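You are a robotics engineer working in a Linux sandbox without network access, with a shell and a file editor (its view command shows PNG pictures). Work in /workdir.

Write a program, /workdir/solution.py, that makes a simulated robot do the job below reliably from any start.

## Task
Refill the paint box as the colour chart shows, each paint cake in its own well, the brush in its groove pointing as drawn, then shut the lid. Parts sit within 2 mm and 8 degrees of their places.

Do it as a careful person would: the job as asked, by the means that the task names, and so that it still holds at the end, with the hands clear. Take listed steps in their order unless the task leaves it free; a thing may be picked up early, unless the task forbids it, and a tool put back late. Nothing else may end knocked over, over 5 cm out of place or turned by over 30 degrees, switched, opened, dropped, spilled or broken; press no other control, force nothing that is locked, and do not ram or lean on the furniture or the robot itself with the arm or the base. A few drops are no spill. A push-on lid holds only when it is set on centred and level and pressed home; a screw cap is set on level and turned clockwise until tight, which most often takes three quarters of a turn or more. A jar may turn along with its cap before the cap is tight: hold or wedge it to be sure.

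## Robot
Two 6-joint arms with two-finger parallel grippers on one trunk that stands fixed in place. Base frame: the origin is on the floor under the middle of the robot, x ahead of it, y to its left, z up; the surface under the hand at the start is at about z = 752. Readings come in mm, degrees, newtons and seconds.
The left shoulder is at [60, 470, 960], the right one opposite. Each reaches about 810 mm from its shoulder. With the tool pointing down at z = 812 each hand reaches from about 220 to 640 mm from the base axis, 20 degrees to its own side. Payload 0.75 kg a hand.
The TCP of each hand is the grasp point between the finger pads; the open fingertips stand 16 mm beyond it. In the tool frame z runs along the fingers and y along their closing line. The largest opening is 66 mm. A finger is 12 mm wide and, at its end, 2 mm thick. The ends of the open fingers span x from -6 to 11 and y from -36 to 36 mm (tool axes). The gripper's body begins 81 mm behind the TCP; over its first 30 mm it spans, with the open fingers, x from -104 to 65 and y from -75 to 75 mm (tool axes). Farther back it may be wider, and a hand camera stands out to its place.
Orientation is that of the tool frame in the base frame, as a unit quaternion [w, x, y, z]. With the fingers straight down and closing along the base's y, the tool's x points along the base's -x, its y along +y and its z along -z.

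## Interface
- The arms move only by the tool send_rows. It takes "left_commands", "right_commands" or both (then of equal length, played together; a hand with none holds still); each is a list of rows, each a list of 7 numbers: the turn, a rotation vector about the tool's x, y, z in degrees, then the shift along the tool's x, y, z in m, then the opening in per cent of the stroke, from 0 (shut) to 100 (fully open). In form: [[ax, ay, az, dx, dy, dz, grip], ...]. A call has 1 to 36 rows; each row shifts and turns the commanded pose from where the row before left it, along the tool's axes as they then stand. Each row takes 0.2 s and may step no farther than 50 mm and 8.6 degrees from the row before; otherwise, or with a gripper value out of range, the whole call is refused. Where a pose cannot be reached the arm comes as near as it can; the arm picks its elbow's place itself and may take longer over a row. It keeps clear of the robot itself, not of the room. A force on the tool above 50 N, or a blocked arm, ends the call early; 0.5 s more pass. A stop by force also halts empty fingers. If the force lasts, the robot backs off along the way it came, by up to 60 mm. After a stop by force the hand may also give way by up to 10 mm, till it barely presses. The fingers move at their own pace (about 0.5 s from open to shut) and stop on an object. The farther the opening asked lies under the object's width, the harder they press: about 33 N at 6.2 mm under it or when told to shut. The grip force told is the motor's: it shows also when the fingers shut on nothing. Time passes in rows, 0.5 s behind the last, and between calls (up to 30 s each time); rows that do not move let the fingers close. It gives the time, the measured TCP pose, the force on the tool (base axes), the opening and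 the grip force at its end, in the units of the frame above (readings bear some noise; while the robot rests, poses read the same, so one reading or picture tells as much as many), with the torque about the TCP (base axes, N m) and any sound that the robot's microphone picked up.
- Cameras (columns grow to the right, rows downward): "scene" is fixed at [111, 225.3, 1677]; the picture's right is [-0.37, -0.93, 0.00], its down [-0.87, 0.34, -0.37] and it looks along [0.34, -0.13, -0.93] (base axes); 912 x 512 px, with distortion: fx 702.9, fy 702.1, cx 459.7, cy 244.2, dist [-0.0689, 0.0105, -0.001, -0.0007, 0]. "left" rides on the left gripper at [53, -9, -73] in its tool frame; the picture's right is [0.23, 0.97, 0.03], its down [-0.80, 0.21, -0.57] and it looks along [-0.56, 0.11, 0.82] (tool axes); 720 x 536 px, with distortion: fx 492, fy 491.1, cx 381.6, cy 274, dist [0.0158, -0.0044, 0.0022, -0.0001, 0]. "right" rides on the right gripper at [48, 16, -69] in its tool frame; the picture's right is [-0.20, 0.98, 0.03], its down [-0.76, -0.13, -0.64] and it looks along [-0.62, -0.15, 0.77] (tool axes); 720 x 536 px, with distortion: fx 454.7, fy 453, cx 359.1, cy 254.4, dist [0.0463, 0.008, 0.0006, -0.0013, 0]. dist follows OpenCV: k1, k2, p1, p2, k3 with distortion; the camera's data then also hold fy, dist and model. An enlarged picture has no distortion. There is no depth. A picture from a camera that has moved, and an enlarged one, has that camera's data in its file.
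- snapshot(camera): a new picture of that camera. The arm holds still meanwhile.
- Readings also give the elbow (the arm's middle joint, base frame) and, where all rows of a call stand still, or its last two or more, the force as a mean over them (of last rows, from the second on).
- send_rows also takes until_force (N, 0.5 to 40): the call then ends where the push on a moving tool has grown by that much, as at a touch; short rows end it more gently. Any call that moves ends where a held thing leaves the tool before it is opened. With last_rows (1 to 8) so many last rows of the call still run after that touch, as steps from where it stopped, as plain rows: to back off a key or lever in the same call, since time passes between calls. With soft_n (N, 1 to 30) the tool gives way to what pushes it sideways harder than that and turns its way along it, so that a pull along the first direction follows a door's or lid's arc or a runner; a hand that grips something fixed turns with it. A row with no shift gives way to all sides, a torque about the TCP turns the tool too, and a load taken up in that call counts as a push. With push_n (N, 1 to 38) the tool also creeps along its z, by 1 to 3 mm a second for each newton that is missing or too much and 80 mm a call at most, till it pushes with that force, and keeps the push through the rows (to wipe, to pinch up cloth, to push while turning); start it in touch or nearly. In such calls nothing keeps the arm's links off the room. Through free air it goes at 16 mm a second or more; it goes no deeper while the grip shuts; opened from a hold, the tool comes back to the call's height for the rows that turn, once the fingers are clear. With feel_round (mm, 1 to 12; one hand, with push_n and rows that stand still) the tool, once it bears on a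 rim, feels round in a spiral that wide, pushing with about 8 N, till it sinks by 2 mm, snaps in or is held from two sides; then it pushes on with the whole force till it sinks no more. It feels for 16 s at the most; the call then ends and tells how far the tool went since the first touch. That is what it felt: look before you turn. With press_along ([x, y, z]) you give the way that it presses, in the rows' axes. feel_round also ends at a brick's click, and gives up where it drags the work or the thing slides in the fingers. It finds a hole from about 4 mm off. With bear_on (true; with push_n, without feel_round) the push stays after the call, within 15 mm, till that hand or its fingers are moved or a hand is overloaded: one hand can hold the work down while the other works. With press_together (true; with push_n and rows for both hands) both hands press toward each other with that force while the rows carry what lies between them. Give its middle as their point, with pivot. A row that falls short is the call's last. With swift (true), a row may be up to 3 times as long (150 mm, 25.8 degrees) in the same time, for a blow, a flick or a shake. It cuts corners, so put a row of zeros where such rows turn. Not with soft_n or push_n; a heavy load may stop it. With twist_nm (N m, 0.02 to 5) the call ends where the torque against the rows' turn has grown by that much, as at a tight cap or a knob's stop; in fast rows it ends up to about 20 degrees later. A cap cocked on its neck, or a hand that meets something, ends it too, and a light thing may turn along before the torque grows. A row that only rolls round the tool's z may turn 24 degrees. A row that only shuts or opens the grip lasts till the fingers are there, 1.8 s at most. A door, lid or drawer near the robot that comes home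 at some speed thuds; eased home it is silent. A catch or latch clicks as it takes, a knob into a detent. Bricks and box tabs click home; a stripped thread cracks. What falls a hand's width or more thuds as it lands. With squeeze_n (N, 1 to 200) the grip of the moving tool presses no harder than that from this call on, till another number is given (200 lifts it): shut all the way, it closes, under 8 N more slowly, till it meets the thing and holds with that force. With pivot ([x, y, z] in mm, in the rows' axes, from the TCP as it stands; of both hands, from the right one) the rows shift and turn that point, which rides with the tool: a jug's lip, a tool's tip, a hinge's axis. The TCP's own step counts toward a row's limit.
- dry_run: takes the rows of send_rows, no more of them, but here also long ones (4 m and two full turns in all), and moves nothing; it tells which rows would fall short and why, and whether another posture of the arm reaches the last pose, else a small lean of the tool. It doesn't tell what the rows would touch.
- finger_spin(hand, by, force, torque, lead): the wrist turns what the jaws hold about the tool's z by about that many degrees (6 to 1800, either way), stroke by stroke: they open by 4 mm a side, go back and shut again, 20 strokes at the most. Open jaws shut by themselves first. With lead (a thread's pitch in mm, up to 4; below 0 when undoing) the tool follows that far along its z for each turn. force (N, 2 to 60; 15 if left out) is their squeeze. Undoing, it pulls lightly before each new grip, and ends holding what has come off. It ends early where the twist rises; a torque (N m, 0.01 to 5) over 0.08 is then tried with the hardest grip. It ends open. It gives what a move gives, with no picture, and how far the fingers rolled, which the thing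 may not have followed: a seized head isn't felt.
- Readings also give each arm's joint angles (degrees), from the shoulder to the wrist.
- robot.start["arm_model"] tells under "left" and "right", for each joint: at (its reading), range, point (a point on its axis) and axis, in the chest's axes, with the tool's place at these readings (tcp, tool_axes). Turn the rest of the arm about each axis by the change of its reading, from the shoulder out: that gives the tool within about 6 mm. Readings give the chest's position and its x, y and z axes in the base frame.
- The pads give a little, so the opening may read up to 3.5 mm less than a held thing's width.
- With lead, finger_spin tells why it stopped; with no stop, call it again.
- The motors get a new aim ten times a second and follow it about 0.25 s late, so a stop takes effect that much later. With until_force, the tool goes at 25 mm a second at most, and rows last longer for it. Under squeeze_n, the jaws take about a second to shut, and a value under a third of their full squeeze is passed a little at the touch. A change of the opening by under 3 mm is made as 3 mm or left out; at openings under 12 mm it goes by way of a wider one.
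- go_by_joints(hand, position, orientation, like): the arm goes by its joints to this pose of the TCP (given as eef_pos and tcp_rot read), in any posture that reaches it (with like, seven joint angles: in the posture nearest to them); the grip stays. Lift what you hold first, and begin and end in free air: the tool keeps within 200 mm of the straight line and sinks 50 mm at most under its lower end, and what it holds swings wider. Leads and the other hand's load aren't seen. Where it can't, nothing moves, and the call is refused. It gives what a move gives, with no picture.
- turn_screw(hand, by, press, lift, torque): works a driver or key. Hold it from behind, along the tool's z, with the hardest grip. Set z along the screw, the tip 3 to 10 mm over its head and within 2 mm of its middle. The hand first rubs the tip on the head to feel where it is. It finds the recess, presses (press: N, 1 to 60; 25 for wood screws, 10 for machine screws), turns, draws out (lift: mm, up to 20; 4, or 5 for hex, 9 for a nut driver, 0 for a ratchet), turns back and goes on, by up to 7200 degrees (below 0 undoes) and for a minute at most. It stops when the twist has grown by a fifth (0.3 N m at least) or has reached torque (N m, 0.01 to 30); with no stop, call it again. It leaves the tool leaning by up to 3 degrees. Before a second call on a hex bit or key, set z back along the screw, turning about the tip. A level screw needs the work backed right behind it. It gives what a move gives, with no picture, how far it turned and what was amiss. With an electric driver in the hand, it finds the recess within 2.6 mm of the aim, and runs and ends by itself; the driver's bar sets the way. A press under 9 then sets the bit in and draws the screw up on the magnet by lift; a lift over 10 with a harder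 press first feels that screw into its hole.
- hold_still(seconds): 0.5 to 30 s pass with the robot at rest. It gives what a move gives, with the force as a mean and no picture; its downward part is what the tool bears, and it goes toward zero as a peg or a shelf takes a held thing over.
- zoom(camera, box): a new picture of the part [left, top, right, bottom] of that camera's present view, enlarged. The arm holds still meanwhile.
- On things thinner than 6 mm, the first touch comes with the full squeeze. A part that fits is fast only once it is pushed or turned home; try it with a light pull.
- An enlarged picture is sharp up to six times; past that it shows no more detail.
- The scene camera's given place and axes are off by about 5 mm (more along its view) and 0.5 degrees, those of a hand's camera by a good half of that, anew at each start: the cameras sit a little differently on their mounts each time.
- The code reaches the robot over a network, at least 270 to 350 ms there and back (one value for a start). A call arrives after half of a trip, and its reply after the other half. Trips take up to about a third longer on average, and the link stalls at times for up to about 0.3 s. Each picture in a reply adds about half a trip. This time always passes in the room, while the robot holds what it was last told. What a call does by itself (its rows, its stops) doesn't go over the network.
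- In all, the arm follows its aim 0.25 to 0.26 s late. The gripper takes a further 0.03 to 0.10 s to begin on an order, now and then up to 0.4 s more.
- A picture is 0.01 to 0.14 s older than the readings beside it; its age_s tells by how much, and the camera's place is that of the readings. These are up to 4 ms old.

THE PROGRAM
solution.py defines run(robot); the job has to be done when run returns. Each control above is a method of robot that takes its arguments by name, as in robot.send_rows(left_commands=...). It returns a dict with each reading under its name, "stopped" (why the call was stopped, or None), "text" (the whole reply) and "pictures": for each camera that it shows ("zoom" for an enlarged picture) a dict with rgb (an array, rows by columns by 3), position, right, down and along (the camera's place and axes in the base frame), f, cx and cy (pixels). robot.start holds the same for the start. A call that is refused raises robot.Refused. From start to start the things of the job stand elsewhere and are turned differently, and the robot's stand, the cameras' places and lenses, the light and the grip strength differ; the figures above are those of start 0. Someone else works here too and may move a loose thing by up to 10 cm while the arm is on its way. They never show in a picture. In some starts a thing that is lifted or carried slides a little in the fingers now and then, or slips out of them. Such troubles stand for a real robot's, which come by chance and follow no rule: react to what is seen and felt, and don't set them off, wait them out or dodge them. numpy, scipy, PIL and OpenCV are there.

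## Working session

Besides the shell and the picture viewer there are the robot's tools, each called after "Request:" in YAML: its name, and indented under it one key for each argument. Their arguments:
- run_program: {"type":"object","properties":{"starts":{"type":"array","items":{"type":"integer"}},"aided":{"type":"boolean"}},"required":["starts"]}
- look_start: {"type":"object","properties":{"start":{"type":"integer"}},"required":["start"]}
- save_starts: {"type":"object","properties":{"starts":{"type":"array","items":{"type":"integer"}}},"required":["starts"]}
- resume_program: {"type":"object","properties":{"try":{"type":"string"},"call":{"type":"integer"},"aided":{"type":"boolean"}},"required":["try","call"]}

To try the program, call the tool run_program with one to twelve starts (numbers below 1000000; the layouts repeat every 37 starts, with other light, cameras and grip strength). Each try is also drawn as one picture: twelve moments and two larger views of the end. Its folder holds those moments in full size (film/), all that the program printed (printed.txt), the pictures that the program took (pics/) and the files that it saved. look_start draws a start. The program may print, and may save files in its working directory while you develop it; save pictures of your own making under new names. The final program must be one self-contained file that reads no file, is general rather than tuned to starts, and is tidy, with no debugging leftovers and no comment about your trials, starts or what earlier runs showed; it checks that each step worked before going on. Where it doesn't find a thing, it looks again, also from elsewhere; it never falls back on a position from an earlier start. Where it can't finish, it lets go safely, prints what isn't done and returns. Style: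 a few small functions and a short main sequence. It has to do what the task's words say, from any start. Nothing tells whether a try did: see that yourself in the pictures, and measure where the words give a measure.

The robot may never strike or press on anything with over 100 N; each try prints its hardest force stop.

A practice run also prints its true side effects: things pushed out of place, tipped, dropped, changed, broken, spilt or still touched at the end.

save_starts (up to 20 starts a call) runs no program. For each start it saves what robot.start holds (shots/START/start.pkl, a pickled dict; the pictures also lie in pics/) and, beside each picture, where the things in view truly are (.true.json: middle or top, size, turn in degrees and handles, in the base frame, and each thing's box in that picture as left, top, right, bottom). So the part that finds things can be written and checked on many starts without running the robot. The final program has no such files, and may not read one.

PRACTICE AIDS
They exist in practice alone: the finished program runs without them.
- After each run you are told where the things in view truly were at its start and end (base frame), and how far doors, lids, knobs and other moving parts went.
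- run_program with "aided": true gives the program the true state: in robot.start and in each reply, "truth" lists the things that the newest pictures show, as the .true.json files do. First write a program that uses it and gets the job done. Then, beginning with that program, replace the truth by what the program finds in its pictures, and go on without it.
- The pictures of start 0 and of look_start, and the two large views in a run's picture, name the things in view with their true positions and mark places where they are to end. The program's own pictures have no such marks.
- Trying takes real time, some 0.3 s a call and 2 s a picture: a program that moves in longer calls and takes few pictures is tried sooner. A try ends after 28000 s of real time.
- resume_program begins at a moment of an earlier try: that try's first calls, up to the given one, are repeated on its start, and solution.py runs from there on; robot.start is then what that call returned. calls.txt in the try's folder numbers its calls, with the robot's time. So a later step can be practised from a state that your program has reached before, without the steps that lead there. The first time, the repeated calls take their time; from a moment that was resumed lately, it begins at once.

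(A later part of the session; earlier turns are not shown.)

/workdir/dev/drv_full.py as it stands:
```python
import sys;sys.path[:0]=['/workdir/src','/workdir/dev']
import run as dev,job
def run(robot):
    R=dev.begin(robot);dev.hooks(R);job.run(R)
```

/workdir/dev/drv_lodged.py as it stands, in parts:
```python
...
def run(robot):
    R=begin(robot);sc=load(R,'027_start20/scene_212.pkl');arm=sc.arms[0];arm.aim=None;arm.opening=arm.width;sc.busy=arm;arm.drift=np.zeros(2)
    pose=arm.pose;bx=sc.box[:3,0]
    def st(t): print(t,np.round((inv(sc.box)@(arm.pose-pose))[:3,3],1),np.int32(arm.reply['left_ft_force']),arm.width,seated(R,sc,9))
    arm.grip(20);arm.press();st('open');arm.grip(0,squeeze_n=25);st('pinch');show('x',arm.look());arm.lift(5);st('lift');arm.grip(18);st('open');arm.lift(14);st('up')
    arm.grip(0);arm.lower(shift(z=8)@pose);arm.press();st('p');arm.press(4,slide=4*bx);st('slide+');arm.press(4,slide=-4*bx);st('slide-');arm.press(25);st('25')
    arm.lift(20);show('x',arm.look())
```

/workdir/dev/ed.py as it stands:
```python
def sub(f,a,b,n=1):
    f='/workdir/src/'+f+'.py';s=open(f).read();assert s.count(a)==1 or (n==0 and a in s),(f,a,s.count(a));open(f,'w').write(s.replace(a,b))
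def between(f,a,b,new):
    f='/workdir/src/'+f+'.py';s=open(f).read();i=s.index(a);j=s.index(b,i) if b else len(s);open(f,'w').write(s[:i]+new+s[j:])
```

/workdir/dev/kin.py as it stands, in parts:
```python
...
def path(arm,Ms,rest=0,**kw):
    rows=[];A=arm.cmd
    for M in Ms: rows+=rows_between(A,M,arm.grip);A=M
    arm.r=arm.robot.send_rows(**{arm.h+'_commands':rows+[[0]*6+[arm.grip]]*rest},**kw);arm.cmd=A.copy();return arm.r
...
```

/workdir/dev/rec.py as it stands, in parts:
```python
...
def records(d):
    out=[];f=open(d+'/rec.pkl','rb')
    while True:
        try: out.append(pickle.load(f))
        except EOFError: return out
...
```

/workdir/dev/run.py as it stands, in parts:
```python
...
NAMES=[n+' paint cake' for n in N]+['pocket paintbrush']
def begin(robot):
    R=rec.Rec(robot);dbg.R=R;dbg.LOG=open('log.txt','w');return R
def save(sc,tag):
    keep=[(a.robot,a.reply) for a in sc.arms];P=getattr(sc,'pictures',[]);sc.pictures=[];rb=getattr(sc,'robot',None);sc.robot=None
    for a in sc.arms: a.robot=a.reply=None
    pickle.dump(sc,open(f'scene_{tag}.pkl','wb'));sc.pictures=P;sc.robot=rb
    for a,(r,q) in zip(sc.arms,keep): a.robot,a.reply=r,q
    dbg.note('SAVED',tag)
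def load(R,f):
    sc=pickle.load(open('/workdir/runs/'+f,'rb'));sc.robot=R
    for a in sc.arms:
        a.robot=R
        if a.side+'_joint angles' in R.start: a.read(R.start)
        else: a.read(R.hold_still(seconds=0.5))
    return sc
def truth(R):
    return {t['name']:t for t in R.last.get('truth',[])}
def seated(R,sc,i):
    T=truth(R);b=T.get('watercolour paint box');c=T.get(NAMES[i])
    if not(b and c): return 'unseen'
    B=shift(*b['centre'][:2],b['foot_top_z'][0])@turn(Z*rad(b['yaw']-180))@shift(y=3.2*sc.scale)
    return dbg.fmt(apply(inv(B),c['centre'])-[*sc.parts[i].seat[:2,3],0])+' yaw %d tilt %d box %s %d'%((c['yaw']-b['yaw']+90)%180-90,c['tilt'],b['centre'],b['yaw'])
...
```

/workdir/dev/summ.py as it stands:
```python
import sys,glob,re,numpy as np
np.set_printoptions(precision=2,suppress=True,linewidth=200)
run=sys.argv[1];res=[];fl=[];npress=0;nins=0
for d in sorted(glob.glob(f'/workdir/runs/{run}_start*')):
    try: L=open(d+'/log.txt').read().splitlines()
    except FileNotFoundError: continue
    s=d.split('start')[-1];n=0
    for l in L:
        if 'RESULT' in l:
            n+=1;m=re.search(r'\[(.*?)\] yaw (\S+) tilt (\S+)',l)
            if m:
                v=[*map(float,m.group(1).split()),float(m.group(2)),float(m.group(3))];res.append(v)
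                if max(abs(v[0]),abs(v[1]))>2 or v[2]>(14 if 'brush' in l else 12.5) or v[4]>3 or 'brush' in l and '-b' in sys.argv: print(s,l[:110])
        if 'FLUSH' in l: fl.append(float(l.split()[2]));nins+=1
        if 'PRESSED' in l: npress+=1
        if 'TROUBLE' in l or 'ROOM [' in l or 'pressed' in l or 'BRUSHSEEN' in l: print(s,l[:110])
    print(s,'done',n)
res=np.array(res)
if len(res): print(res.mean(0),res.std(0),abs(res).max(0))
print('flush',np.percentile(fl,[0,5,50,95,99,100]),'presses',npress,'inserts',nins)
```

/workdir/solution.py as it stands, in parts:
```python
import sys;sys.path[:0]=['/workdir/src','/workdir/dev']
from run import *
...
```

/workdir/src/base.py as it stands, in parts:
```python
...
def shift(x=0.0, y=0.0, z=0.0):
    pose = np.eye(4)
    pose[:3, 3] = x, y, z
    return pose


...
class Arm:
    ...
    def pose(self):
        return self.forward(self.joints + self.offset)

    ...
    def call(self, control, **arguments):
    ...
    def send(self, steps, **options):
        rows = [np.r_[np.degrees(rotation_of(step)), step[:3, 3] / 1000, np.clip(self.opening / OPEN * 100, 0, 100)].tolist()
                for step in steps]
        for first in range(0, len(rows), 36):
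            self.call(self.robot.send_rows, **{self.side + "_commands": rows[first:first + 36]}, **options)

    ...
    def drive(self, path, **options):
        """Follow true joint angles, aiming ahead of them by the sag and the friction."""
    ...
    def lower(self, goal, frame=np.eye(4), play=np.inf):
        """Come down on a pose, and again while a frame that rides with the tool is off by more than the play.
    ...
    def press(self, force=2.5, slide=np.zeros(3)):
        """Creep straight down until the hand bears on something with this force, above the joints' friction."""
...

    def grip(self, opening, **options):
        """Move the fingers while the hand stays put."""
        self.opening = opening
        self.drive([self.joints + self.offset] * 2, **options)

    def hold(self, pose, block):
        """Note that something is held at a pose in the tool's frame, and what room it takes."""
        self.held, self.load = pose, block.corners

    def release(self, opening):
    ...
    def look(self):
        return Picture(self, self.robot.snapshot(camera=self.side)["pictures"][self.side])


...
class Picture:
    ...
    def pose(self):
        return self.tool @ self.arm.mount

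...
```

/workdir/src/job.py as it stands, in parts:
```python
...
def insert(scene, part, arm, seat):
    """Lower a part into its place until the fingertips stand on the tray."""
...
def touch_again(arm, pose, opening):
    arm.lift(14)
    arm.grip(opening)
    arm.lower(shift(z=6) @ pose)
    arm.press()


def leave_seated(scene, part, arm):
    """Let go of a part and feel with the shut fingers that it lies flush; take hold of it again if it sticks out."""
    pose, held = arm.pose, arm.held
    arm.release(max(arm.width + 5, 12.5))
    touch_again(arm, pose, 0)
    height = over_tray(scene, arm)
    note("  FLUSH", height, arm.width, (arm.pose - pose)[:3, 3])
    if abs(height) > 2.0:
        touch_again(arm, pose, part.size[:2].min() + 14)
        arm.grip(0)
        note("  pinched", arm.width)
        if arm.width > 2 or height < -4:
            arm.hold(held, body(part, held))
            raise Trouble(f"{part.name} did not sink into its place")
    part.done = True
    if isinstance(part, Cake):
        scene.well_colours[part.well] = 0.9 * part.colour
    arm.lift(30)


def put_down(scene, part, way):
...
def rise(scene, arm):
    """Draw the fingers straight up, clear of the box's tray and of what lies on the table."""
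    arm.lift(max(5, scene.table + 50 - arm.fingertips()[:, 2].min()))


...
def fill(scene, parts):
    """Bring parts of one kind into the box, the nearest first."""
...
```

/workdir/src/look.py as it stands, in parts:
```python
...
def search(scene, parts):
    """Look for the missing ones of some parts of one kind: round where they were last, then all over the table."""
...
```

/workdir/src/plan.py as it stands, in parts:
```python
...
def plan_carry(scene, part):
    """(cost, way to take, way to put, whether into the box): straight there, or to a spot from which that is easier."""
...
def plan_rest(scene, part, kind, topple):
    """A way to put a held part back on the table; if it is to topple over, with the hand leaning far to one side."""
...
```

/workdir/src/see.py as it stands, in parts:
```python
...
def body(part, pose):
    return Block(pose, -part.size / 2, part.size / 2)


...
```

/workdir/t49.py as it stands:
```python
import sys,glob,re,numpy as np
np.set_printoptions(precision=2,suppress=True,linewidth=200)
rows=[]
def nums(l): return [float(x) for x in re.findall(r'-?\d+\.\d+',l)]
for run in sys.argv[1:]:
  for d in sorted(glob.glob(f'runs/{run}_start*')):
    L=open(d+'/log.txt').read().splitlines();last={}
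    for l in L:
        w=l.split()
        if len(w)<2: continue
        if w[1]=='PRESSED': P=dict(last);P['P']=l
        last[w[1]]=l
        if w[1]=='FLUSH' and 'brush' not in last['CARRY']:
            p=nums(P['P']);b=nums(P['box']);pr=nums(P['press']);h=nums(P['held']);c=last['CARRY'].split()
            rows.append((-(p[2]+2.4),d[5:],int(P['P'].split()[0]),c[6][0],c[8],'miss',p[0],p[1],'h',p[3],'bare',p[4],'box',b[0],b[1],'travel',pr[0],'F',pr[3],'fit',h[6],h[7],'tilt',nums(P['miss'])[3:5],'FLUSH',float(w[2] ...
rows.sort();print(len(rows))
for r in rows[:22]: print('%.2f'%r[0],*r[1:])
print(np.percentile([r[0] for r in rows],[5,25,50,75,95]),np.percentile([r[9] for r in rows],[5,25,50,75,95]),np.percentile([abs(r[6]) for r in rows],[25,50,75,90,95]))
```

```bash
cd /workdir && head -24 runs/033_start25/log.txt | cut -c1-130; sed -n 252,257p runs/027_start20/calls.txt; cat > dev/drv_side2.py <<'E'
import sys;sys.path[:0]=['/workdir/src','/workdir/dev']
from run import *
import run as dev
def run(robot):
    R=begin(robot);sc=load(R,'027_start20/scene_212.pkl');arm=sc.arms[0];sc.busy=arm
    M=[];f=open('/workdir/runs/027_start20/meta.pkl','rb')
    while not M or M[-1]['n']<253: M.append(pickle.load(f))
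    i=M[-1]['part'];p=sc.parts[i]
    for a in sc.arms: a.drift=np.zeros(2);a.aim=None
    cost,taking,putting,home=plan_carry(sc,p);sc.box=M[-1]['box'];arm.opening=0
    held=inv(arm.pose)@M[-1]['poses'][0];arm.hold(held,body(p,held))
    way=taking._replace(arm=arm,span=p.size[0],kind=(arm,p.grips[1],0))
    try: leave_seated(sc,p,arm);print('seated',seated(R,sc,i))
    except Trouble as t:
        print(t);rise(sc,arm);put_down(sc,p,plan_rest(sc,p,way.kind,False))
    arm.look();print(R.n,truth(R).get(NAMES[i]),p.pose[:3,3]);p.last_seen=p.pose[:3,3];p.pose=None;arm.opening=66;save(sc,'side')
    search(sc,[q for q in sc.parts[:12] if not q.done]);print(p.pose is not None)
    fill(sc,[p]);print(seated(R,sc,i))
E
cp dev/drv_side2.py solution.py
```

```text
5    settle [0.50 -0.53 -0.27 0.02 0.07 -0.15]
6    press 3.57 [0.90 0.70 5.60] 0.00
6   FLUSH 3.95 0.00 [0.90 1.27 2.84]
10    settle [-0.54 0.04 1.01 -0.09 -0.16 -0.00]
11    press 7.75 [-3.20 -6.90 7.90] 26.20
13   pinched 22.80
16   box [-0.63 0.83 -0.02 0.21 0.08 2.84] 0.73 0.02 0.02
19    settle [0.84 -0.93 -0.85 0.17 0.03 0.05]
20    press -0.00 [-4.60 -7.00 7.80] 7.00
24 SAVED toppled
24 CARRY paint cake 9 0.00 left 11.82 0.00 True [0.00 0.00 -0.00] 0.00 0.00
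28   track [5.82 -0.03 -0.29 0.35] 0.68 0.32 0.20 0.62
28   box [1.63 0.65 -0.17 0.11 -0.06 0.16] 0.73 0.01 0.02
30   track [0.42 -0.05 0.28 -0.21] 0.60 0.40 0.20 0.73
31    settle [1.18 0.69 0.09 0.14 -0.11 -0.26]
32    press 5.39 [-1.60 1.50 9.50] 26.20
32   felt -2.07 -1.48 [1.65 0.85 -4.21 0.19 -0.20 -0.26]
33   track [-0.66 0.07 0.01 0.99] 0.46 0.54 0.32 0.90
35    settle [0.21 0.19 -0.35 -0.07 -0.04 -0.02]
36   shut 11.50 11.82 [-0.00 -0.08 0.34]
38   held [-0.16 -0.24 0.00 0.00 -0.02 -0.34] 0.23 0.23 11.50
40   box [1.91 0.96 0.15 0.25 0.01 0.19] 0.64 0.02 0.01
40   held [-0.08 -0.01 0.00 0.01 -0.02 -0.25] 0.21 0.25 11.50
40   miss [18.71 -19.42 109.39 -0.36 0.18 0.03]
252 514.8 s send_rows
253 515.2 s snapshot
254 517.7 s send_rows
255 518.7 s go_by_joints
256 520.3 s send_rows
257 520.7 s snapshot
```

Request:
resume_program:
  try: "027_start20"
  call: 254
  aided: true

```text
start 20: the program crashed; ended at 542 s after 15 calls; force stops 0; side effects: none; picture: runs/034_start20/film.png
truly, at the start (base frame, mm): watercolour paint box middle [421.0, 228.0, 755.0], turned 97.0 degrees; light green paint cake middle [385.0, 124.0, 750.0], turned 84.0 degrees; white paint cake middle [393.0, 62.0, 750.0], turned -88.0 degrees; dark green paint cake middle [530.0, 147.0, 750.0], turned -168.0 degrees; yellow paint cake middle [542.0, -66.0, 750.0], turned 53.0 degrees; ochre paint cake middle [413.0, 29.0, 750.0], turned 126.0 degrees; scarlet paint cake middle [492.0, 135.0, 750.0], turned 74.0 degrees; light brown paint cake middle [517.0, 87.0, 750.0], turned -15.0 degrees; crimson paint cake middle [563.0, -19.0, 750.0], turned -157.0 degrees; dark brown paint cake middle [448.0, 54.0, 750.0], turned 60.0 degrees; bright blue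 paint cake middle [397.0, -49.0, 750.0], turned 7.0 degrees; black paint cake middle [438.0, 108.0, 750.0], turned 87.0 degrees; dark blue paint cake middle [485.0, -25.0, 750.0], turned -139.0 degrees; pocket paintbrush middle [439.0, 416.0, 749.0], turned -31.0 degrees; paint box lid middle [494.0, 237.0, 801.0], turned to 122.0 degrees (shut 0.0, open 122.0); colour chart middle [640.0, 264.0, 882.0], turned -86.0 degrees
truly, at the end (base frame, mm): watercolour paint box middle [427.0, 225.0, 755.0], turned 97.0 degrees; light green paint cake middle [409.0, 273.0, 758.0], turned -83.0 degrees; white paint cake middle [393.0, 62.0, 750.0], turned -88.0 degrees; dark green paint cake middle [412.0, 254.0, 758.0], turned 99.0 degrees; yellow paint cake middle [542.0, -66.0, 750.0], turned 53.0 degrees; ochre paint cake middle [413.0, 29.0, 750.0], turned 126.0 degrees; scarlet paint cake middle [426.0, -13.0, 750.0], turned 1.0 degrees; light brown paint cake middle [418.0, 193.0, 761.0], turned 97.0 degrees; crimson paint cake middle [563.0, -19.0, 750.0], turned -157.0 degrees; dark brown paint cake middle [448.0, 54.0, 750.0], turned 60.0 degrees; bright blue paint cake middle [397.0, -49.0, 750.0], turned 7.0 degrees; black paint cake middle [421.0, 174.0, 758.0], turned -85.0 degrees; dark blue paint cake middle [485.0, -25.0, 750.0], turned -139.0 degrees; pocket paintbrush middle [439.0, 416.0, 749.0], turned -31.0 degrees; paint box lid middle [500.0, 234.0, 801.0], turned to 122.0 degrees (shut 0.0, open 122.0); colour chart middle [640.0, 264.0, 882.0], turned -86.0 degrees
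truly, parts that move: paint box lid turns from 0 (shut) to 122 (open) degrees: 122 at the start, 122 to 122 on the way, 122 at the end
e 139, in leave_seated
    arm.grip(0)
    ~~~~~~~~^^^
  File "/workdir/src/base.py", line 288, in grip
    self.drive([self.joints + self.offset] * 2, **options)
    ~~~~~~~~~~^^^^^^^^^^^^^^^^^^^^^^^^^^^^^^^^^^^^^^^^^^^^
  File "/workdir/src/base.py", line 249, in drive
    self.send(steps, **options)
    ~~~~~~~~~^^^^^^^^^^^^^^^^^^
  File "/workdir/src/base.py", line 211, in send
    self.call(self.robot.send_rows, **{self.side + "_commands": rows[first:first + 36]}, **options)
    ~~~~~~~~~^^^^^^^^^^^^^^^^^^^^^^^^^^^^^^^^^^^^^^^^^^^^^^^^^^^^^^^^^^^^^^^^^^^^^^^^^^^^^^^^^^^^^^
  File "/workdir/src/base.py", line 197, in call
    raise Trouble(f"the {self.side} arm was stopped: {hindrance}")
base.Trouble: the left arm was stopped: stopped in row 1 (left hand): the held thing left the tool; the commanded pose is now the measured one

During handling of the above exception, another exception occurred:

Traceback (most recent call last):
ValueError: not enough values to unpack (expected 2, got 0)

During handling of the above exception, another exception occurred:

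Traceback (most recent call last):
  File "solution.py", line 15, in run
    print(t);rise(sc,arm);put_down(sc,p,plan_rest(sc,p,way.kind,False))
                          ~~~~~~~~^^^^^^^^^^^^^^^^^^^^^^^^^^^^^^^^^^^^^
  File "/workdir/src/job.py", line 151, in put_down
    arm, goal = way.arm, shift(z=way.arm.floor) @ way.pose @ inv(way.arm.held)
                                                             ~~~^^^^^^^^^^^^^^
numpy.linalg.LinAlgError: 0-dimensional array given. Array must be at least two-dimensional
```

```bash
cd /workdir && python3 - <<'E'
import sys;sys.path.insert(0,'dev')
from ed import *
between('base','    def grip(','    def hold(','''    def grip(self, opening, **options):
        """Move the fingers while the hand stays put. A part that turns between them may interrupt the call."""
        for _ in range(3):
            self.drive([self.joints + self.offset])
            self.opening = opening
            with contextlib.suppress(Trouble):
                return self.send([np.eye(4)] * 2, **options)

''')
sub('job','part.size[:2].min() + 14','part.size[:2].min() + 8')
sub('job','''    arm.lower(shift(z=6) @ pose)
    arm.press()


def leave''','''    arm.lower(shift(z=7) @ pose, play=np.array([3, 1.2, 3]))
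    arm.press()


def leave''')
E
```

```text
(no output)
```

Request:
resume_program:
  try: "027_start20"
  call: 254
  aided: true

```text
start 20: the program ran to its end; ended at 736 s after 113 calls; force stops 0; side effects: none; picture: runs/035_start20/film.png
truly, at the start (base frame, mm): watercolour paint box middle [421.0, 228.0, 755.0], turned 97.0 degrees; light green paint cake middle [385.0, 124.0, 750.0], turned 84.0 degrees; white paint cake middle [393.0, 62.0, 750.0], turned -88.0 degrees; dark green paint cake middle [530.0, 147.0, 750.0], turned -168.0 degrees; yellow paint cake middle [542.0, -66.0, 750.0], turned 53.0 degrees; ochre paint cake middle [413.0, 29.0, 750.0], turned 126.0 degrees; scarlet paint cake middle [492.0, 135.0, 750.0], turned 74.0 degrees; light brown paint cake middle [517.0, 87.0, 750.0], turned -15.0 degrees; crimson paint cake middle [563.0, -19.0, 750.0], turned -157.0 degrees; dark brown paint cake middle [448.0, 54.0, 750.0], turned 60.0 degrees; bright blue paint cake middle [397.0, -49.0, 750.0], turned 7.0 degrees; black paint cake middle [438.0, 108.0, 750.0], turned 87.0 degrees; dark blue paint cake middle [485.0, -25.0, 750.0], turned -139.0 degrees; pocket paintbrush middle [439.0, 416.0, 749.0], turned -31.0 degrees; paint box lid middle [494.0, 237.0, 801.0], turned to 122.0 degrees (shut 0.0, open 122.0); colour chart middle [640.0, 264.0, 882.0], turned -86.0 degrees
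truly, at the end (base frame, mm): watercolour paint box middle [423.0, 224.0, 755.0], turned 97.0 degrees; light green paint cake middle [404.0, 271.0, 758.0], turned -82.0 degrees; white paint cake middle [393.0, 62.0, 750.0], turned -88.0 degrees; dark green paint cake middle [406.0, 251.0, 758.0], turned 97.0 degrees; yellow paint cake middle [542.0, -66.0, 750.0], turned 53.0 degrees; ochre paint cake middle [413.0, 29.0, 750.0], turned 126.0 degrees; scarlet paint cake middle [426.0, -13.0, 750.0], turned 1.0 degrees; crimson paint cake middle [563.0, -19.0, 750.0], turned -157.0 degrees; dark brown paint cake middle [415.0, 192.0, 758.0], turned 97.0 degrees; bright blue paint cake middle [397.0, -49.0, 750.0], turned 7.0 degrees; black paint cake middle [418.0, 172.0, 758.0], turned -83.0 degrees; dark blue paint cake middle [485.0, -25.0, 750.0], turned -139.0 degrees; pocket paintbrush middle [446.0, 425.0, 749.0], turned -29.0 degrees; paint box lid middle [496.0, 233.0, 801.0], turned to 122.0 degrees (shut 0.0, open 122.0); colour chart middle [640.0, 264.0, 882.0], turned -86.0 degrees; felt pen middle [676.0, 512.0, 754.0], turned -88.0 degrees
truly, parts that move: paint box lid turns from 0 (shut) to 122 (open) degrees: 122 at the start, 122 to 122 on the way, 122 at the end
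paint cake 11 did not sink into its place
26 {'name': 'dark brown paint cake', 'centre': [448.0, 54.0, 750.0], 'size': [12.0, 28.0, 7.0], 'yaw': 60.0, 'tilt': 0, 'foot_top_z': [746.0, 754.0]} [403.56 330.62 756.03]
True
Trying again: paint cake 11 was not gripped
[0.73 0.88 12.00] yaw 0 tilt 0 box [423.0, 224.0, 755.0] 97
```

```bash
cd /workdir && grep -v -E "settle|  box|  held|  miss" runs/035_start20/log.txt | cut -c1-110 | head -60; python3 - <<'E'
import sys;sys.path.insert(0,'dev')
import rec
last=None
for i,(n,k,r) in enumerate(rec.records('runs/035_start20')):
    if isinstance(r,str): continue
    for t in r.get('truth',[]):
        if 'light brown' in t['name']:
            cur=(t['centre'],t.get('yaw'),t['tilt'],t['foot_top_z'])
            if last is None or abs(cur[2]-last[2])>3 or abs(cur[0][2]-last[0][2])>1: print(i,cur);last=cur
E
```

```text
8    press 2.79 [0.00 -0.30 7.00] 0.00
8   FLUSH 3.79 0.00 [1.31 -0.61 4.12]
14    press 6.90 [0.70 0.10 5.20] 20.00
17   pinched 6.40
21    press 0.00 [-2.90 1.90 6.90] 6.40
26 SAVED side
32 matched 0.42
32 candidate [402.78 330.57 749.30] 0.34 0.11 0.10 0.10
32 found paint cake 1 [392.48 59.18 750.14] 0.07
32 found paint cake 2 [539.02 -68.13 750.33] 0.21
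32 found paint cake 3 [425.53 -14.77 750.72] 0.28
32 found paint cake 4 [560.83 -21.53 749.89] 0.09
32 found paint cake 5 [394.13 -49.89 750.76] 0.28
32 found paint cake 6 [482.66 -26.90 750.64] 0.08
32 found paint cake 9 [411.82 26.67 750.13] 0.12
32 found paint cake 11 [418.90 430.91 749.47] 0.26
32 found paint cake 10 [402.78 330.57 749.30] 0.10
32 CARRY paint cake 11 4.90 left 11.57 0.00 False [0.00 0.00 0.00] 5.81 0.00
34   track [-0.44 1.39 -0.14 1.47] 0.30 0.70 0.28 0.52
36   track [-1.18 0.36 -0.00 0.98] 0.30 0.70 0.17 0.44
38    press 4.60 [-5.20 0.20 5.80] 25.20
38   felt -0.46 -0.51 [0.69 -0.89 -3.31 -0.33 -0.01 -0.15]
39   track [-0.01 1.59 0.01 -1.16] 0.40 0.60 0.14 0.31
45   shut 0.00 11.57 [-0.00 -0.52 -1.82]
45 TROUBLE paint cake 11 was not gripped
57 matched 0.47
57 candidate [460.62 419.89 749.44] 0.26 0.34 0.24 0.24
57 matched 0.35
57 candidate [438.41 430.11 749.45] 0.64 0.39 0.32 0.32
57 matched 0.39
57 candidate [440.95 428.87 749.18] 0.54 0.42 0.33 0.33
57 matched 0.45
57 candidate [460.61 419.86 749.49] 0.28 0.33 0.24 0.24
80 matched 0.56
80 candidate [447.27 50.71 749.66] 0.39 0.05 0.07 0.07
80 found paint cake 11 [447.27 50.71 749.66] 0.07
80 CARRY paint cake 11 0.05 left 11.57 0.00 True [0.00 0.00 180.00] 0.05 0.00
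82   track [0.73 0.15 0.62 -1.26] 0.60 0.40 0.08 0.46
82   BOX SEARCH [-0.75 0.77 -0.69 0.46 0.10 -0.52] 0.06 0.03 0.02
84   track [0.36 -0.09 -0.01 -0.57] 0.62 0.38 0.07 0.59
86    press 3.30 [-1.90 1.20 6.50] 25.20
86   felt -0.67 -0.46 [0.74 0.22 -3.58 -0.01 0.07 -0.18]
87   track [0.32 -0.12 -0.01 -0.00] 0.49 0.51 0.21 0.55
92   shut 11.00 11.57 [0.00 0.32 -0.63]
101    press 7.50 [2.20 -1.00 4.30] 11.00
102    press 0.10 [-0.30 1.00 6.00] 11.00
103   PRESSED [0.43 0.64 -6.89] -0.67 4.42 [0.15 0.22]
111    press 6.50 [-0.60 0.40 6.50] 0.30
111   FLUSH -0.86 0.30 [1.09 -0.51 -0.21]
0 ([414.0, 196.0, 761.0], 96.0, 45, [754.0, 768.0])
2 ([415.0, 194.0, 761.0], -101.0, 94, [754.0, 767.0])
3 ([415.0, 194.0, 760.0], -172.0, 90, [754.0, 766.0])
18 ([414.0, 194.0, 794.0], -93.0, 91, [788.0, 800.0])
19 ([405.0, 332.0, 771.0], -7.0, 91, [765.0, 777.0])
20 ([403.0, 332.0, 753.0], 1.0, 91, [747.0, 759.0])
```

```bash
cd /workdir && cp dev/drv_full.py solution.py; cp -r src dev/src_036
```

```text
(no output)
```

Request:
run_program:
  starts: [10,14,16,27,30,32,35,36]
  aided: true

```text
start 10: the program ran to its end; ended at 1934 s after 917 calls; force stops 0; side effects: none; picture: runs/036_start10/film.png
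truly, at the start (base frame, mm): watercolour paint box middle [539.0, 110.0, 757.0], turned -114.0 degrees; light green paint cake middle [492.0, -142.0, 752.0], turned 54.0 degrees; white paint cake middle [377.0, -154.0, 752.0], turned 12.0 degrees; dark green paint cake middle [431.0, -56.0, 752.0], turned 174.0 degrees; yellow paint cake middle [495.0, -99.0, 752.0], turned 24.0 degrees; ochre paint cake middle [517.0, -207.0, 752.0], turned -59.0 degrees; scarlet paint cake middle [471.0, -41.0, 752.0], turned 152.0 degrees; light brown paint cake middle [360.0, -207.0, 752.0], turned 174.0 degrees; crimson paint cake middle [469.0, -218.0, 752.0], turned -107.0 degrees; dark brown paint cake middle [447.0, -114.0, 752.0], turned 88.0 degrees; bright blue paint cake middle [518.0, -44.0, 752.0], turned 104.0 degrees; black paint cake middle [415.0, -213.0, 752.0], turned 45.0 degrees; dark blue paint cake middle [516.0, -281.0, 752.0], turned -86.0 degrees; pocket paintbrush middle [537.0, 235.0, 751.0], turned 147.0 degrees; paint box lid middle [472.0, 139.0, 803.0], turned to 122.0 degrees (shut 0.0, open 122.0); sponge middle [593.0, -447.0, 767.0]
truly, at the end (base frame, mm): watercolour paint box middle [546.0, 97.0, 757.0], turned -115.0 degrees; light green paint cake middle [536.0, 47.0, 760.0], turned 65.0 degrees; white paint cake middle [507.0, 61.0, 760.0], turned 65.0 degrees; dark green paint cake middle [545.0, 65.0, 760.0], turned -115.0 degrees; yellow paint cake middle [515.0, 79.0, 760.0], turned 65.0 degrees; ochre paint cake middle [553.0, 83.0, 760.0], turned 65.0 degrees; scarlet paint cake middle [525.0, 97.0, 760.0], turned 65.0 degrees; light brown paint cake middle [562.0, 101.0, 760.0], turned 63.0 degrees; crimson paint cake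 middle [533.0, 114.0, 760.0], turned -115.0 degrees; dark brown paint cake middle [569.0, 120.0, 760.0], turned 65.0 degrees; bright blue paint cake middle [542.0, 132.0, 760.0], turned -115.0 degrees; black paint cake middle [578.0, 137.0, 760.0], turned 65.0 degrees; dark blue paint cake middle [550.0, 151.0, 760.0], turned 65.0 degrees; pocket paintbrush middle [537.0, 235.0, 751.0], turned 147.0 degrees; sponge middle [593.0, -447.0, 767.0]; rinsing bowl middle [597.0, -602.0, 778.0], turned -62.0 degrees
truly, parts that move: paint box lid turns from 0 (shut) to 122 (open) degrees: 122 at the start, 122 to 122 on the way, 122 at the end
Not done: the lid stays open without the brush

start 14: the program ran to its end; ended at 1646 s after 837 calls; force stops 0; side effects: none; picture: runs/036_start14/film.png
truly, at the start (base frame, mm): watercolour paint box middle [516.0, 85.0, 766.0], turned 78.0 degrees; light green paint cake middle [377.0, -222.0, 761.0], turned -42.0 degrees; white paint cake middle [530.0, -113.0, 761.0], turned 124.0 degrees; dark green paint cake middle [431.0, -65.0, 761.0], turned 32.0 degrees; yellow paint cake middle [410.0, -132.0, 761.0], turned 39.0 degrees; ochre paint cake middle [464.0, -133.0, 761.0], turned -167.0 degrees; scarlet paint cake middle [482.0, -93.0, 761.0], turned 61.0 degrees; light brown paint cake middle [485.0, -175.0, 761.0], turned 162.0 degrees; crimson paint cake middle [534.0, -262.0, 761.0], turned -99.0 degrees; dark brown paint cake middle [442.0, -226.0, 761.0], turned 90.0 degrees; bright blue paint cake middle [559.0, -55.0, 761.0], turned -151.0 degrees; black paint cake middle [472.0, -40.0, 761.0], turned 90.0 degrees; dark blue paint cake middle [422.0, -185.0, 761.0], turned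 3.0 degrees; pocket paintbrush middle [627.0, 265.0, 760.0], turned -165.0 degrees; paint box lid middle [589.0, 70.0, 812.0], turned to 122.0 degrees (shut 0.0, open 122.0); sponge middle [582.0, -403.0, 775.0]
truly, at the end (base frame, mm): watercolour paint box middle [532.0, 79.0, 766.0], turned 79.0 degrees; sponge middle [582.0, -403.0, 775.0]; rinsing bowl middle [579.0, -602.0, 785.0], turned -129.0 degrees
truly, parts that move: paint box lid turns from 0 (shut) to 122 (open) degrees: 122 at the start, -0 to 122 on the way, -0 at the end
Trying again: paint cake 12 is not where it was

start 16: the program ran to its end; ended at 1400 s after 737 calls; force stops 0; side effects: none; picture: runs/036_start16/film.png
truly, at the start (base frame, mm): watercolour paint box middle [432.0, 39.0, 767.0], turned -178.0 degrees; light green paint cake middle [374.0, -145.0, 761.0], turned 133.0 degrees; white paint cake middle [384.0, -71.0, 761.0], turned -116.0 degrees; dark green paint cake middle [439.0, -256.0, 761.0], turned 59.0 degrees; yellow paint cake middle [347.0, -103.0, 761.0], turned -121.0 degrees; ochre paint cake middle [382.0, -257.0, 761.0], turned 85.0 degrees; scarlet paint cake middle [431.0, -205.0, 761.0], turned -22.0 degrees; light brown paint cake middle [321.0, -149.0, 761.0], turned -62.0 degrees; crimson paint cake middle [387.0, -184.0, 761.0], turned 131.0 degrees; dark brown paint cake middle [428.0, -163.0, 761.0], turned 106.0 degrees; bright blue paint cake middle [451.0, -51.0, 761.0], turned 40.0 degrees; black paint cake middle [437.0, -90.0, 761.0], turned 83.0 degrees; dark blue paint cake middle [484.0, -225.0, 761.0], turned 18.0 degrees; pocket paintbrush middle [480.0, 246.0, 760.0], turned 155.0 degrees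; paint box lid middle [429.0, 115.0, 814.0], turned to 122.0 degrees (shut 0.0, open 122.0); sponge middle [605.0, -361.0, 775.0]
truly, at the end (base frame, mm): watercolour paint box middle [448.0, 46.0, 767.0], turned -178.0 degrees; rinsing bowl middle [560.0, -572.0, 789.0], turned -94.0 degrees; sponge middle [605.0, -361.0, 775.0]
truly, parts that move: paint box lid turns from 0 (shut) to 122 (open) degrees: 122 at the start, -0 to 122 on the way, -0 at the end

start 27: the program ran to its end; ended at 1658 s after 866 calls; force stops 0; side effects: none; picture: runs/036_start27/film.png
truly, at the start (base frame, mm): watercolour paint box middle [386.0, 138.0, 751.0], turned 149.0 degrees; light green paint cake middle [448.0, -56.0, 746.0], turned 14.0 degrees; white paint cake middle [377.0, -42.0, 746.0], turned -166.0 degrees; dark green paint cake middle [378.0, -128.0, 746.0], turned -167.0 degrees; yellow paint cake middle [300.0, -76.0, 746.0], turned 10.0 degrees; ochre paint cake middle [335.0, -53.0, 746.0], turned -37.0 degrees; scarlet paint cake middle [384.0, -87.0, 746.0], turned -130.0 degrees; light brown paint cake middle [448.0, -9.0, 746.0], turned -14.0 degrees; crimson paint cake middle [439.0, -197.0, 746.0], turned -141.0 degrees; dark brown paint cake middle [438.0, -133.0, 746.0], turned -170.0 degrees; bright blue paint cake middle [344.0, -99.0, 746.0], turned -73.0 degrees; black paint cake middle [374.0, -192.0, 746.0], turned 160.0 degrees; dark blue paint cake middle [331.0, -181.0, 746.0], turned -66.0 degrees; pocket paintbrush middle [330.0, 300.0, 745.0], turned 128.0 degrees; paint box lid middle [422.0, 198.0, 795.0], turned to 122.0 degrees (shut 0.0, open 122.0); colour chart middle [578.0, 105.0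, 878.0], turned -92.0 degrees
truly, at the end (base frame, mm): watercolour paint box middle [390.0, 144.0, 751.0], turned 149.0 degrees; bauble card middle [591.0, 516.0, 743.0], turned -99.0 degrees; rinsing bowl middle [633.0, -443.0, 772.0], turned -109.0 degrees; paint box lid middle [389.0, 143.0, 764.0], turned to -0.0 degrees (shut 0.0, open 122.0); felt pen middle [638.0, 348.0, 750.0], turned -94.0 degrees
truly, parts that move: paint box lid turns from 0 (shut) to 122 (open) degrees: 122 at the start, -0 to 122 on the way, -0 at the end
Trying again: paint cake 7 was not gripped

start 30: the program ran to its end; ended at 1398 s after 734 calls; force stops 0; side effects: none; picture: runs/036_start30/film.png
truly, at the start (base frame, mm): watercolour paint box middle [298.0, 182.0, 764.0], turned 66.0 degrees; light green paint cake middle [277.0, -103.0, 759.0], turned -137.0 degrees; white paint cake middle [418.0, -142.0, 759.0], turned -12.0 degrees; dark green paint cake middle [334.0, -111.0, 759.0], turned 0.0 degrees; yellow paint cake middle [379.0, 72.0, 759.0], turned 170.0 degrees; ochre paint cake middle [308.0, -36.0, 759.0], turned 47.0 degrees; scarlet paint cake middle [373.0, 10.0, 759.0], turned 176.0 degrees; light brown paint cake middle [387.0, -78.0, 759.0], turned -136.0 degrees; crimson paint cake middle [262.0, 23.0, 759.0], turned -15.0 degrees; dark brown paint cake middle [250.0, -30.0, 759.0], turned -85.0 degrees; bright blue paint cake middle [369.0, -35.0, 759.0], turned -74.0 degrees; black paint cake middle [331.0, 1.0, 759.0], turned -9.0 degrees; dark blue paint cake middle [292.0, 7.0, 759.0], turned 159.0 degrees; pocket paintbrush middle [278.0, 352.0, 757.0], turned 64.0 degrees; paint box lid middle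 [365.0, 153.0, 809.0], turned to 122.0 degrees (shut 0.0, open 122.0); colour chart middle [495.0, 198.0, 890.0], turned -89.0 degrees
truly, at the end (base frame, mm): watercolour paint box middle [295.0, 181.0, 764.0], turned 66.0 degrees; rinsing bowl middle [531.0, -440.0, 787.0], turned -101.0 degrees; pencil middle [540.0, 478.0, 760.0], turned 5.0 degrees; bauble card middle [514.0, 594.0, 756.0], turned -85.0 degrees; paint box lid middle [293.0, 182.0, 777.0], turned to -0.0 degrees (shut 0.0, open 122.0); colour chart middle [495.0, 198.0, 890.0], turned -89.0 degrees; sponge middle [543.0, -275.0, 773.0]; plain gift card middle [473.0, 712.0, 756.0], turned -105.0 degrees; measuring jug middle [702.0, -424.0, 827.0], turned -7.0 degrees
truly, parts that move: paint box lid turns from 0 (shut) to 122 (open) degrees: 122 at the start, -0 to 122 on the way, -0 at the end
Trying again: paint cake 9 is not where it was
Trying again: paint cake 10 was not gripped

start 32: the program ran to its end; ended at 1398 s after 712 calls; force stops 0; side effects: none; picture: runs/036_start32/film.png
truly, at the start (base frame, mm): watercolour paint box middle [402.0, 170.0, 769.0], turned -167.0 degrees; light green paint cake middle [460.0, -122.0, 764.0], turned 175.0 degrees; white paint cake middle [485.0, -176.0, 764.0], turned -94.0 degrees; dark green paint cake middle [406.0, -159.0, 764.0], turned -61.0 degrees; yellow paint cake middle [407.0, -110.0, 764.0], turned -156.0 degrees; ochre paint cake middle [385.0, -212.0, 764.0], turned -151.0 degrees; scarlet paint cake middle [331.0, -193.0, 764.0], turned 66.0 degrees; light brown paint cake middle [330.0, 9.0, 764.0], turned -78.0 degrees; crimson paint cake middle [300.0, -81.0, 764.0], turned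 167.0 degrees; dark brown paint cake middle [349.0, -129.0, 764.0], turned -127.0 degrees; bright blue paint cake middle [422.0, -217.0, 764.0], turned 165.0 degrees; black paint cake middle [410.0, -4.0, 764.0], turned -97.0 degrees; dark blue paint cake middle [404.0, -56.0, 764.0], turned -95.0 degrees; pocket paintbrush middle [370.0, 339.0, 762.0], turned -50.0 degrees; paint box lid middle [385.0, 243.0, 816.0], turned to 122.0 degrees (shut 0.0, open 122.0); colour chart middle [583.0, 115.0, 895.0], turned -92.0 degrees
truly, at the end (base frame, mm): watercolour paint box middle [413.0, 151.0, 769.0], turned -166.0 degrees; rinsing bowl middle [550.0, -508.0, 789.0], turned -63.0 degrees; sponge middle [567.0, -312.0, 778.0]; bauble card middle [606.0, 521.0, 761.0], turned -102.0 degrees; paint box lid middle [413.0, 148.0, 782.0], turned to -0.0 degrees (shut 0.0, open 122.0); plain gift card middle [598.0, 640.0, 761.0], turned -104.0 degrees; measuring jug middle [709.0, -506.0, 832.0], turned 30.0 degrees
truly, parts that move: paint box lid turns from 0 (shut) to 122 (open) degrees: 122 at the start, -0 to 122 on the way, -0 at the end

start 35: the program ran to its end; ended at 1489 s after 767 calls; force stops 0; side effects: none; picture: runs/036_start35/film.png
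truly, at the start (base frame, mm): watercolour paint box middle [389.0, 74.0, 759.0], turned 75.0 degrees; light green paint cake middle [355.0, -278.0, 754.0], turned 59.0 degrees; white paint cake middle [315.0, -58.0, 754.0], turned 135.0 degrees; dark green paint cake middle [260.0, -230.0, 754.0], turned -116.0 degrees; yellow paint cake middle [379.0, -157.0, 754.0], turned -163.0 degrees; ochre paint cake middle [232.0, -251.0, 754.0], turned 68.0 degrees; scarlet paint cake middle [343.0, -84.0, 754.0], turned 103.0 degrees; light brown paint cake middle [316.0, -151.0, 754.0], turned -146.0 degrees; crimson paint cake middle [334.0, -210.0, 754.0], turned -66.0 degrees; dark brown paint cake middle [395.0, -74.0, 754.0], turned -132.0 degrees; bright blue paint cake middle [275.0, -101.0, 754.0], turned 52.0 degrees; black paint cake middle [279.0, -185.0, 754.0], turned -120.0 degrees; dark blue paint cake middle [297.0, -241.0, 754.0], turned -3.0 degrees; pocket paintbrush middle [448.0, 289.0, 753.0], turned -3.0 degrees; paint box lid middle [461.0, 55.0, 806.0], turned to 122.0 degrees (shut 0.0, open 122.0); colour chart middle [562.0, 6.0, 886.0], turned -103.0 degrees
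truly, at the end (base frame, mm): watercolour paint box middle [405.0, 50.0, 759.0], turned 75.0 degrees; rinsing bowl middle [480.0, -609.0, 781.0], turned -122.0 degrees; sponge middle [517.0, -433.0, 768.0]; thick wash brush middle [676.0, -467.0, 847.0], turned 83.0 degrees; fine paintbrush middle [672.0, -498.0, 839.0], turned -158.0 degrees; round paintbrush middle [699.0, -485.0, 844.0], turned -35.0 degrees; bauble card middle [645.0, 380.0, 751.0], turned -103.0 degrees
truly, parts that move: paint box lid turns from 0 (shut) to 122 (open) degrees: 122 at the start, -0 to 122 on the way, -0 at the end

start 36: the program ran to its end; ended at 1272 s after 678 calls; force stops 0; side effects: none; picture: runs/036_start36/film.png
truly, at the start (base frame, mm): watercolour paint box middle [384.0, 234.0, 749.0], turned 148.0 degrees; light green paint cake middle [321.0, 11.0, 744.0], turned -92.0 degrees; white paint cake middle [334.0, 49.0, 744.0], turned 1.0 degrees; dark green paint cake middle [390.0, 62.0, 744.0], turned 178.0 degrees; yellow paint cake middle [342.0, -68.0, 744.0], turned 44.0 degrees; ochre paint cake middle [385.0, -93.0, 744.0], turned -171.0 degrees; scarlet paint cake middle [445.0, -34.0, 744.0], turned -130.0 degrees; light brown paint cake middle [295.0, 50.0, 744.0], turned -162.0 degrees; crimson paint cake middle [364.0, -28.0, 744.0], turned -167.0 degrees; dark brown paint cake middle [307.0, -50.0, 744.0], turned -2.0 degrees; bright blue paint cake middle [431.0, -83.0, 744.0], turned 88.0 degrees; black paint cake middle [388.0, 23.0, 744.0], turned 105.0 degrees; dark blue paint cake middle [439.0, 42.0, 744.0], turned 153.0 degrees; pocket paintbrush middle [336.0, 371.0, 743.0], turned 146.0 degrees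; paint box lid middle [421.0, 294.0, 793.0], turned to 122.0 degrees (shut 0.0, open 122.0); colour chart middle [579.0, 174.0, 876.0], turned -93.0 degrees
truly, at the end (base frame, mm): watercolour paint box middle [387.0, 230.0, 749.0], turned 148.0 degrees; rinsing bowl middle [521.0, -406.0, 769.0], turned -76.0 degrees; paint box lid middle [386.0, 228.0, 762.0], turned to -0.0 degrees (shut 0.0, open 122.0); sponge middle [561.0, -273.0, 758.0]; bauble card middle [609.0, 568.0, 741.0], turned -108.0 degrees; colour chart middle [579.0, 174.0, 876.0], turned -93.0 degrees
truly, parts that move: paint box lid turns from 0 (shut) to 122 (open) degrees: 122 at the start, -0 to 122 on the way, -0 at the end
Trying again: the left arm was stopped: stopped in row 1 (left hand): the held thing left the tool; the commanded pose is now the measured one
```

```bash
cd /workdir; python3 dev/summ.py 036; python3 t49.py 036 | tail -1; grep -n -E "brush|ROOM" runs/036_start10/log.txt | cut -c1-130 | head -20; for s in 27 30; do grep -B14 -A2 "was not gripped" runs/036_start$s/log.txt | cut -c1-120; done; grep -B14 -A12 "left the tool" runs/036_start36/log.txt | cut -c1-120
```

```text
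10 290 ROOM [-20.00 0.00 0.00]
10 done 12
14 68 TROUBLE paint cake 12 is not where it was
14 818 BRUSHSEEN [-0.84 -37.42 -2.09] [-0.75 -37.66 -1.80]
14 832   pressed 16 1 [3.77 -2.83 -0.04]
14 done 13
16 716 BRUSHSEEN [-0.47 -38.51 -1.69] [-0.16 -38.63 -1.38]
16 732   pressed 16 1 [2.97 -4.59 -0.48]
16 done 13
27 268 TROUBLE paint cake 7 was not gripped
27 596 RESULT paint cake 8 [-0.47 2.18 10.00] yaw 0 tilt 0 box [384.0, 145.0, 751.0] 148
27 847 BRUSHSEEN [0.51 -37.71 -1.58] [0.47 -37.75 -1.28]
27 861   pressed 16 1 [3.24 -3.97 0.19]
27 done 13
30 306 TROUBLE paint cake 9 is not where it was
30 441 TROUBLE paint cake 10 was not gripped
30 715 BRUSHSEEN [-0.66 -42.51 -2.27] [-0.87 -38.11 -2.37]
30 729   pressed 16 1 [0.84 -1.74 -0.83]
30 done 13
32 686 BRUSHSEEN [-0.82 -38.01 -1.48] [-0.73 -38.46 -1.65]
32 700   pressed 16 0 [3.87 -3.86 2.80]
32 707   pressed 28 1 [6.57 -6.56 0.84]
32 done 13
35 744 RESULT the brush [1.43 1.09 15.00] yaw 0 tilt 0 box [406.0, 53.0, 759.0] 75
35 748 BRUSHSEEN [-0.40 -37.74 -1.77] [-0.66 -37.09 -2.15]
35 762   pressed 16 1 [3.17 -4.64 -0.57]
35 done 13
36 172 TROUBLE the left arm was stopped: stopped in row 1 (left hand): the held thing left the tool; the commande
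36 659 BRUSHSEEN [0.26 -37.40 -1.00] [0.37 -37.26 -1.38]
36 673   pressed 16 1 [1.07 -1.97 -0.44]
36 done 13
[-0.11  0.71 11.17  0.    0.  ] [0.65 0.7  1.   0.59 0.  ] [ 1.84  2.18 15.    2.    0.  ]
flush [-0.74 -0.55 -0.07  1.26  1.71  1.77] presses 133 inserts 103
[2.62 3.   3.36 3.8  4.34] [-0.22 -0.    0.18  0.42  0.74] [0.11 0.31 0.47 0.61 0.64]
1:35 brush drawn 0 67
5:45 found the brush [537.46 235.06 751.91] 0.19
250:290 ROOM [-20.00 0.00 0.00]
803:904 CARRY the brush inf left 5.29 -40.00 True [-0.00 -0.00 0.00] inf inf
805:906 ROOM None
807:906 CARRY the brush inf left 5.29 -40.00 True [-0.00 -0.00 0.00] inf inf
809:908 ROOM None
811:908 CARRY the brush inf left 5.29 -40.00 True [-0.00 -0.00 0.00] inf inf
813:910 ROOM None
815:910 CARRY the brush inf left 5.29 -40.00 True [-0.00 -0.00 0.00] inf inf
817:912 ROOM None
819:912 CARRY the brush inf left 5.29 -40.00 True [-0.00 -0.00 0.00] inf inf
821:914 ROOM None
823:914 CARRY the brush inf left 5.29 -40.00 True [-0.00 -0.00 0.00] inf inf
825:916 ROOM None
245    settle [1.70 -1.14 2.19 -0.15 -0.18 -0.13]
246    settle [-0.09 -2.20 1.53 -0.34 -0.16 -0.10]
247    settle [0.38 0.93 0.46 -0.01 0.17 -0.17]
249   shut 10.40 11.04 [-0.00 -1.73 1.65]
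252   track [-0.06 -0.03 -0.01 0.00] 0.80 0.20 0.07 0.76
253    settle [0.40 -0.05 -1.67 0.06 0.03 0.11]
254    settle [0.31 0.52 0.41 0.19 0.08 0.21]
256   shut 10.40 11.04 [0.00 0.24 -1.04]
259   track [-0.38 0.47 -0.04 -0.24] 0.62 0.38 0.05 0.84
260    settle [0.36 -0.66 2.41 -0.24 -0.12 0.19]
261    settle [0.12 -1.46 1.94 -0.34 -0.14 -0.23]
262    settle [-1.64 2.67 -3.38 0.68 0.30 -0.12]
263    settle [0.63 -3.39 4.21 -0.66 -0.13 0.10]
268   shut 0.00 11.04 [0.00 3.41 -4.18]
268 TROUBLE paint cake 7 was not gripped
274   box [-2.23 1.39 0.01 0.27 0.04 -0.44] 0.95 0.05 0.04
281 matched 0.81
426 RESULT paint cake 5 [0.40 -0.00 11.00] yaw 0 tilt 0 box [298.0, 180.0, 764.0] 66
426 SAVED 426
426 CARRY paint cake 10 1.68 left 11.37 -22.00 True [0.00 -0.00 180.00] 0.54 1.15
428   track [-1.55 -0.51 0.67 -0.31] 0.54 0.46 0.07 0.36
428   box [-0.00 0.00 0.00 -0.00 -0.00 -0.00] 0.00 0.00 1.00
428   BOX SEARCH [112.03 126.85 5.06 1.25 -0.74 -155.47] 0.07 0.41 0.31
430   track [0.60 -1.76 -0.01 -1.17] 0.54 0.46 0.07 0.49
431    settle [0.71 0.69 0.04 0.24 0.18 0.25]
432    press 4.01 [-1.40 1.50 9.10] 25.20
432   felt 0.24 -0.24 [0.58 0.60 -2.86 0.17 0.22 0.20]
433   track [-0.16 0.21 0.02 -0.24] 0.57 0.43 0.10 0.33
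435    settle [0.81 1.84 -3.06 0.59 -0.22 0.06]
436    settle [-0.80 -2.98 4.10 -0.40 0.14 0.08]
441   shut 0.00 11.37 [-0.00 -3.60 -5.56]
441 TROUBLE paint cake 10 was not gripped
447   box [-0.32 -0.75 0.21 0.33 0.21 -0.05] 0.96 0.04 0.04
454 matched 0.77
154    press 3.09 [-2.50 5.80 6.60] 24.60
154   felt 0.09 -0.12 [-0.49 0.58 -2.88 0.16 -0.05 -0.10]
155   track [-0.27 0.10 -0.02 0.64] 0.61 0.39 0.19 0.52
157    settle [1.74 -0.73 2.53 -0.06 -0.34 -0.10]
158    settle [-1.28 0.21 -0.81 0.00 0.07 -0.06]
159    settle [-2.18 0.82 -2.70 0.26 0.47 0.10]
160    settle [1.15 -0.83 0.69 -0.05 -0.06 0.13]
162   shut 10.50 11.06 [-0.00 -1.38 -0.96]
165   track [-0.63 0.40 -0.04 -0.68] 0.61 0.39 0.16 0.71
166    settle [-0.06 0.16 1.33 0.00 0.25 -0.18]
167    settle [0.62 -0.22 -1.46 -0.26 -0.18 -0.03]
168    settle [1.83 -2.17 -2.73 -0.20 -0.56 -0.26]
169    settle [-0.07 0.11 0.59 -0.08 -0.20 -0.12]
171   shut 10.50 11.06 [-0.00 -1.59 -2.45]
172 TROUBLE the left arm was stopped: stopped in row 1 (left hand): the held thing left the tool; the commanded pose is 
179   box [0.54 0.46 -0.58 -0.12 -0.51 -0.14] 0.95 0.05 0.03
185 matched 0.71
185 candidate [447.23 44.14 745.31] 1.33 0.05 0.10 0.10
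185 found paint cake 2 [349.56 -64.55 745.66] 0.33
185 found paint cake 3 [451.59 -30.51 745.77] 0.13
185 found paint cake 4 [370.93 -24.93 745.46] 0.11
185 found paint cake 5 [437.91 -79.43 745.26] 0.28
185 found paint cake 7 [328.16 12.35 744.81] 0.13
185 found paint cake 9 [392.91 -90.05 744.97] 0.15
185 found paint cake 10 [300.55 52.57 746.27] 0.05
185 found paint cake 11 [313.09 -48.23 745.29] 0.09
185 found paint cake 12 [394.08 25.23 745.92] 0.02
```

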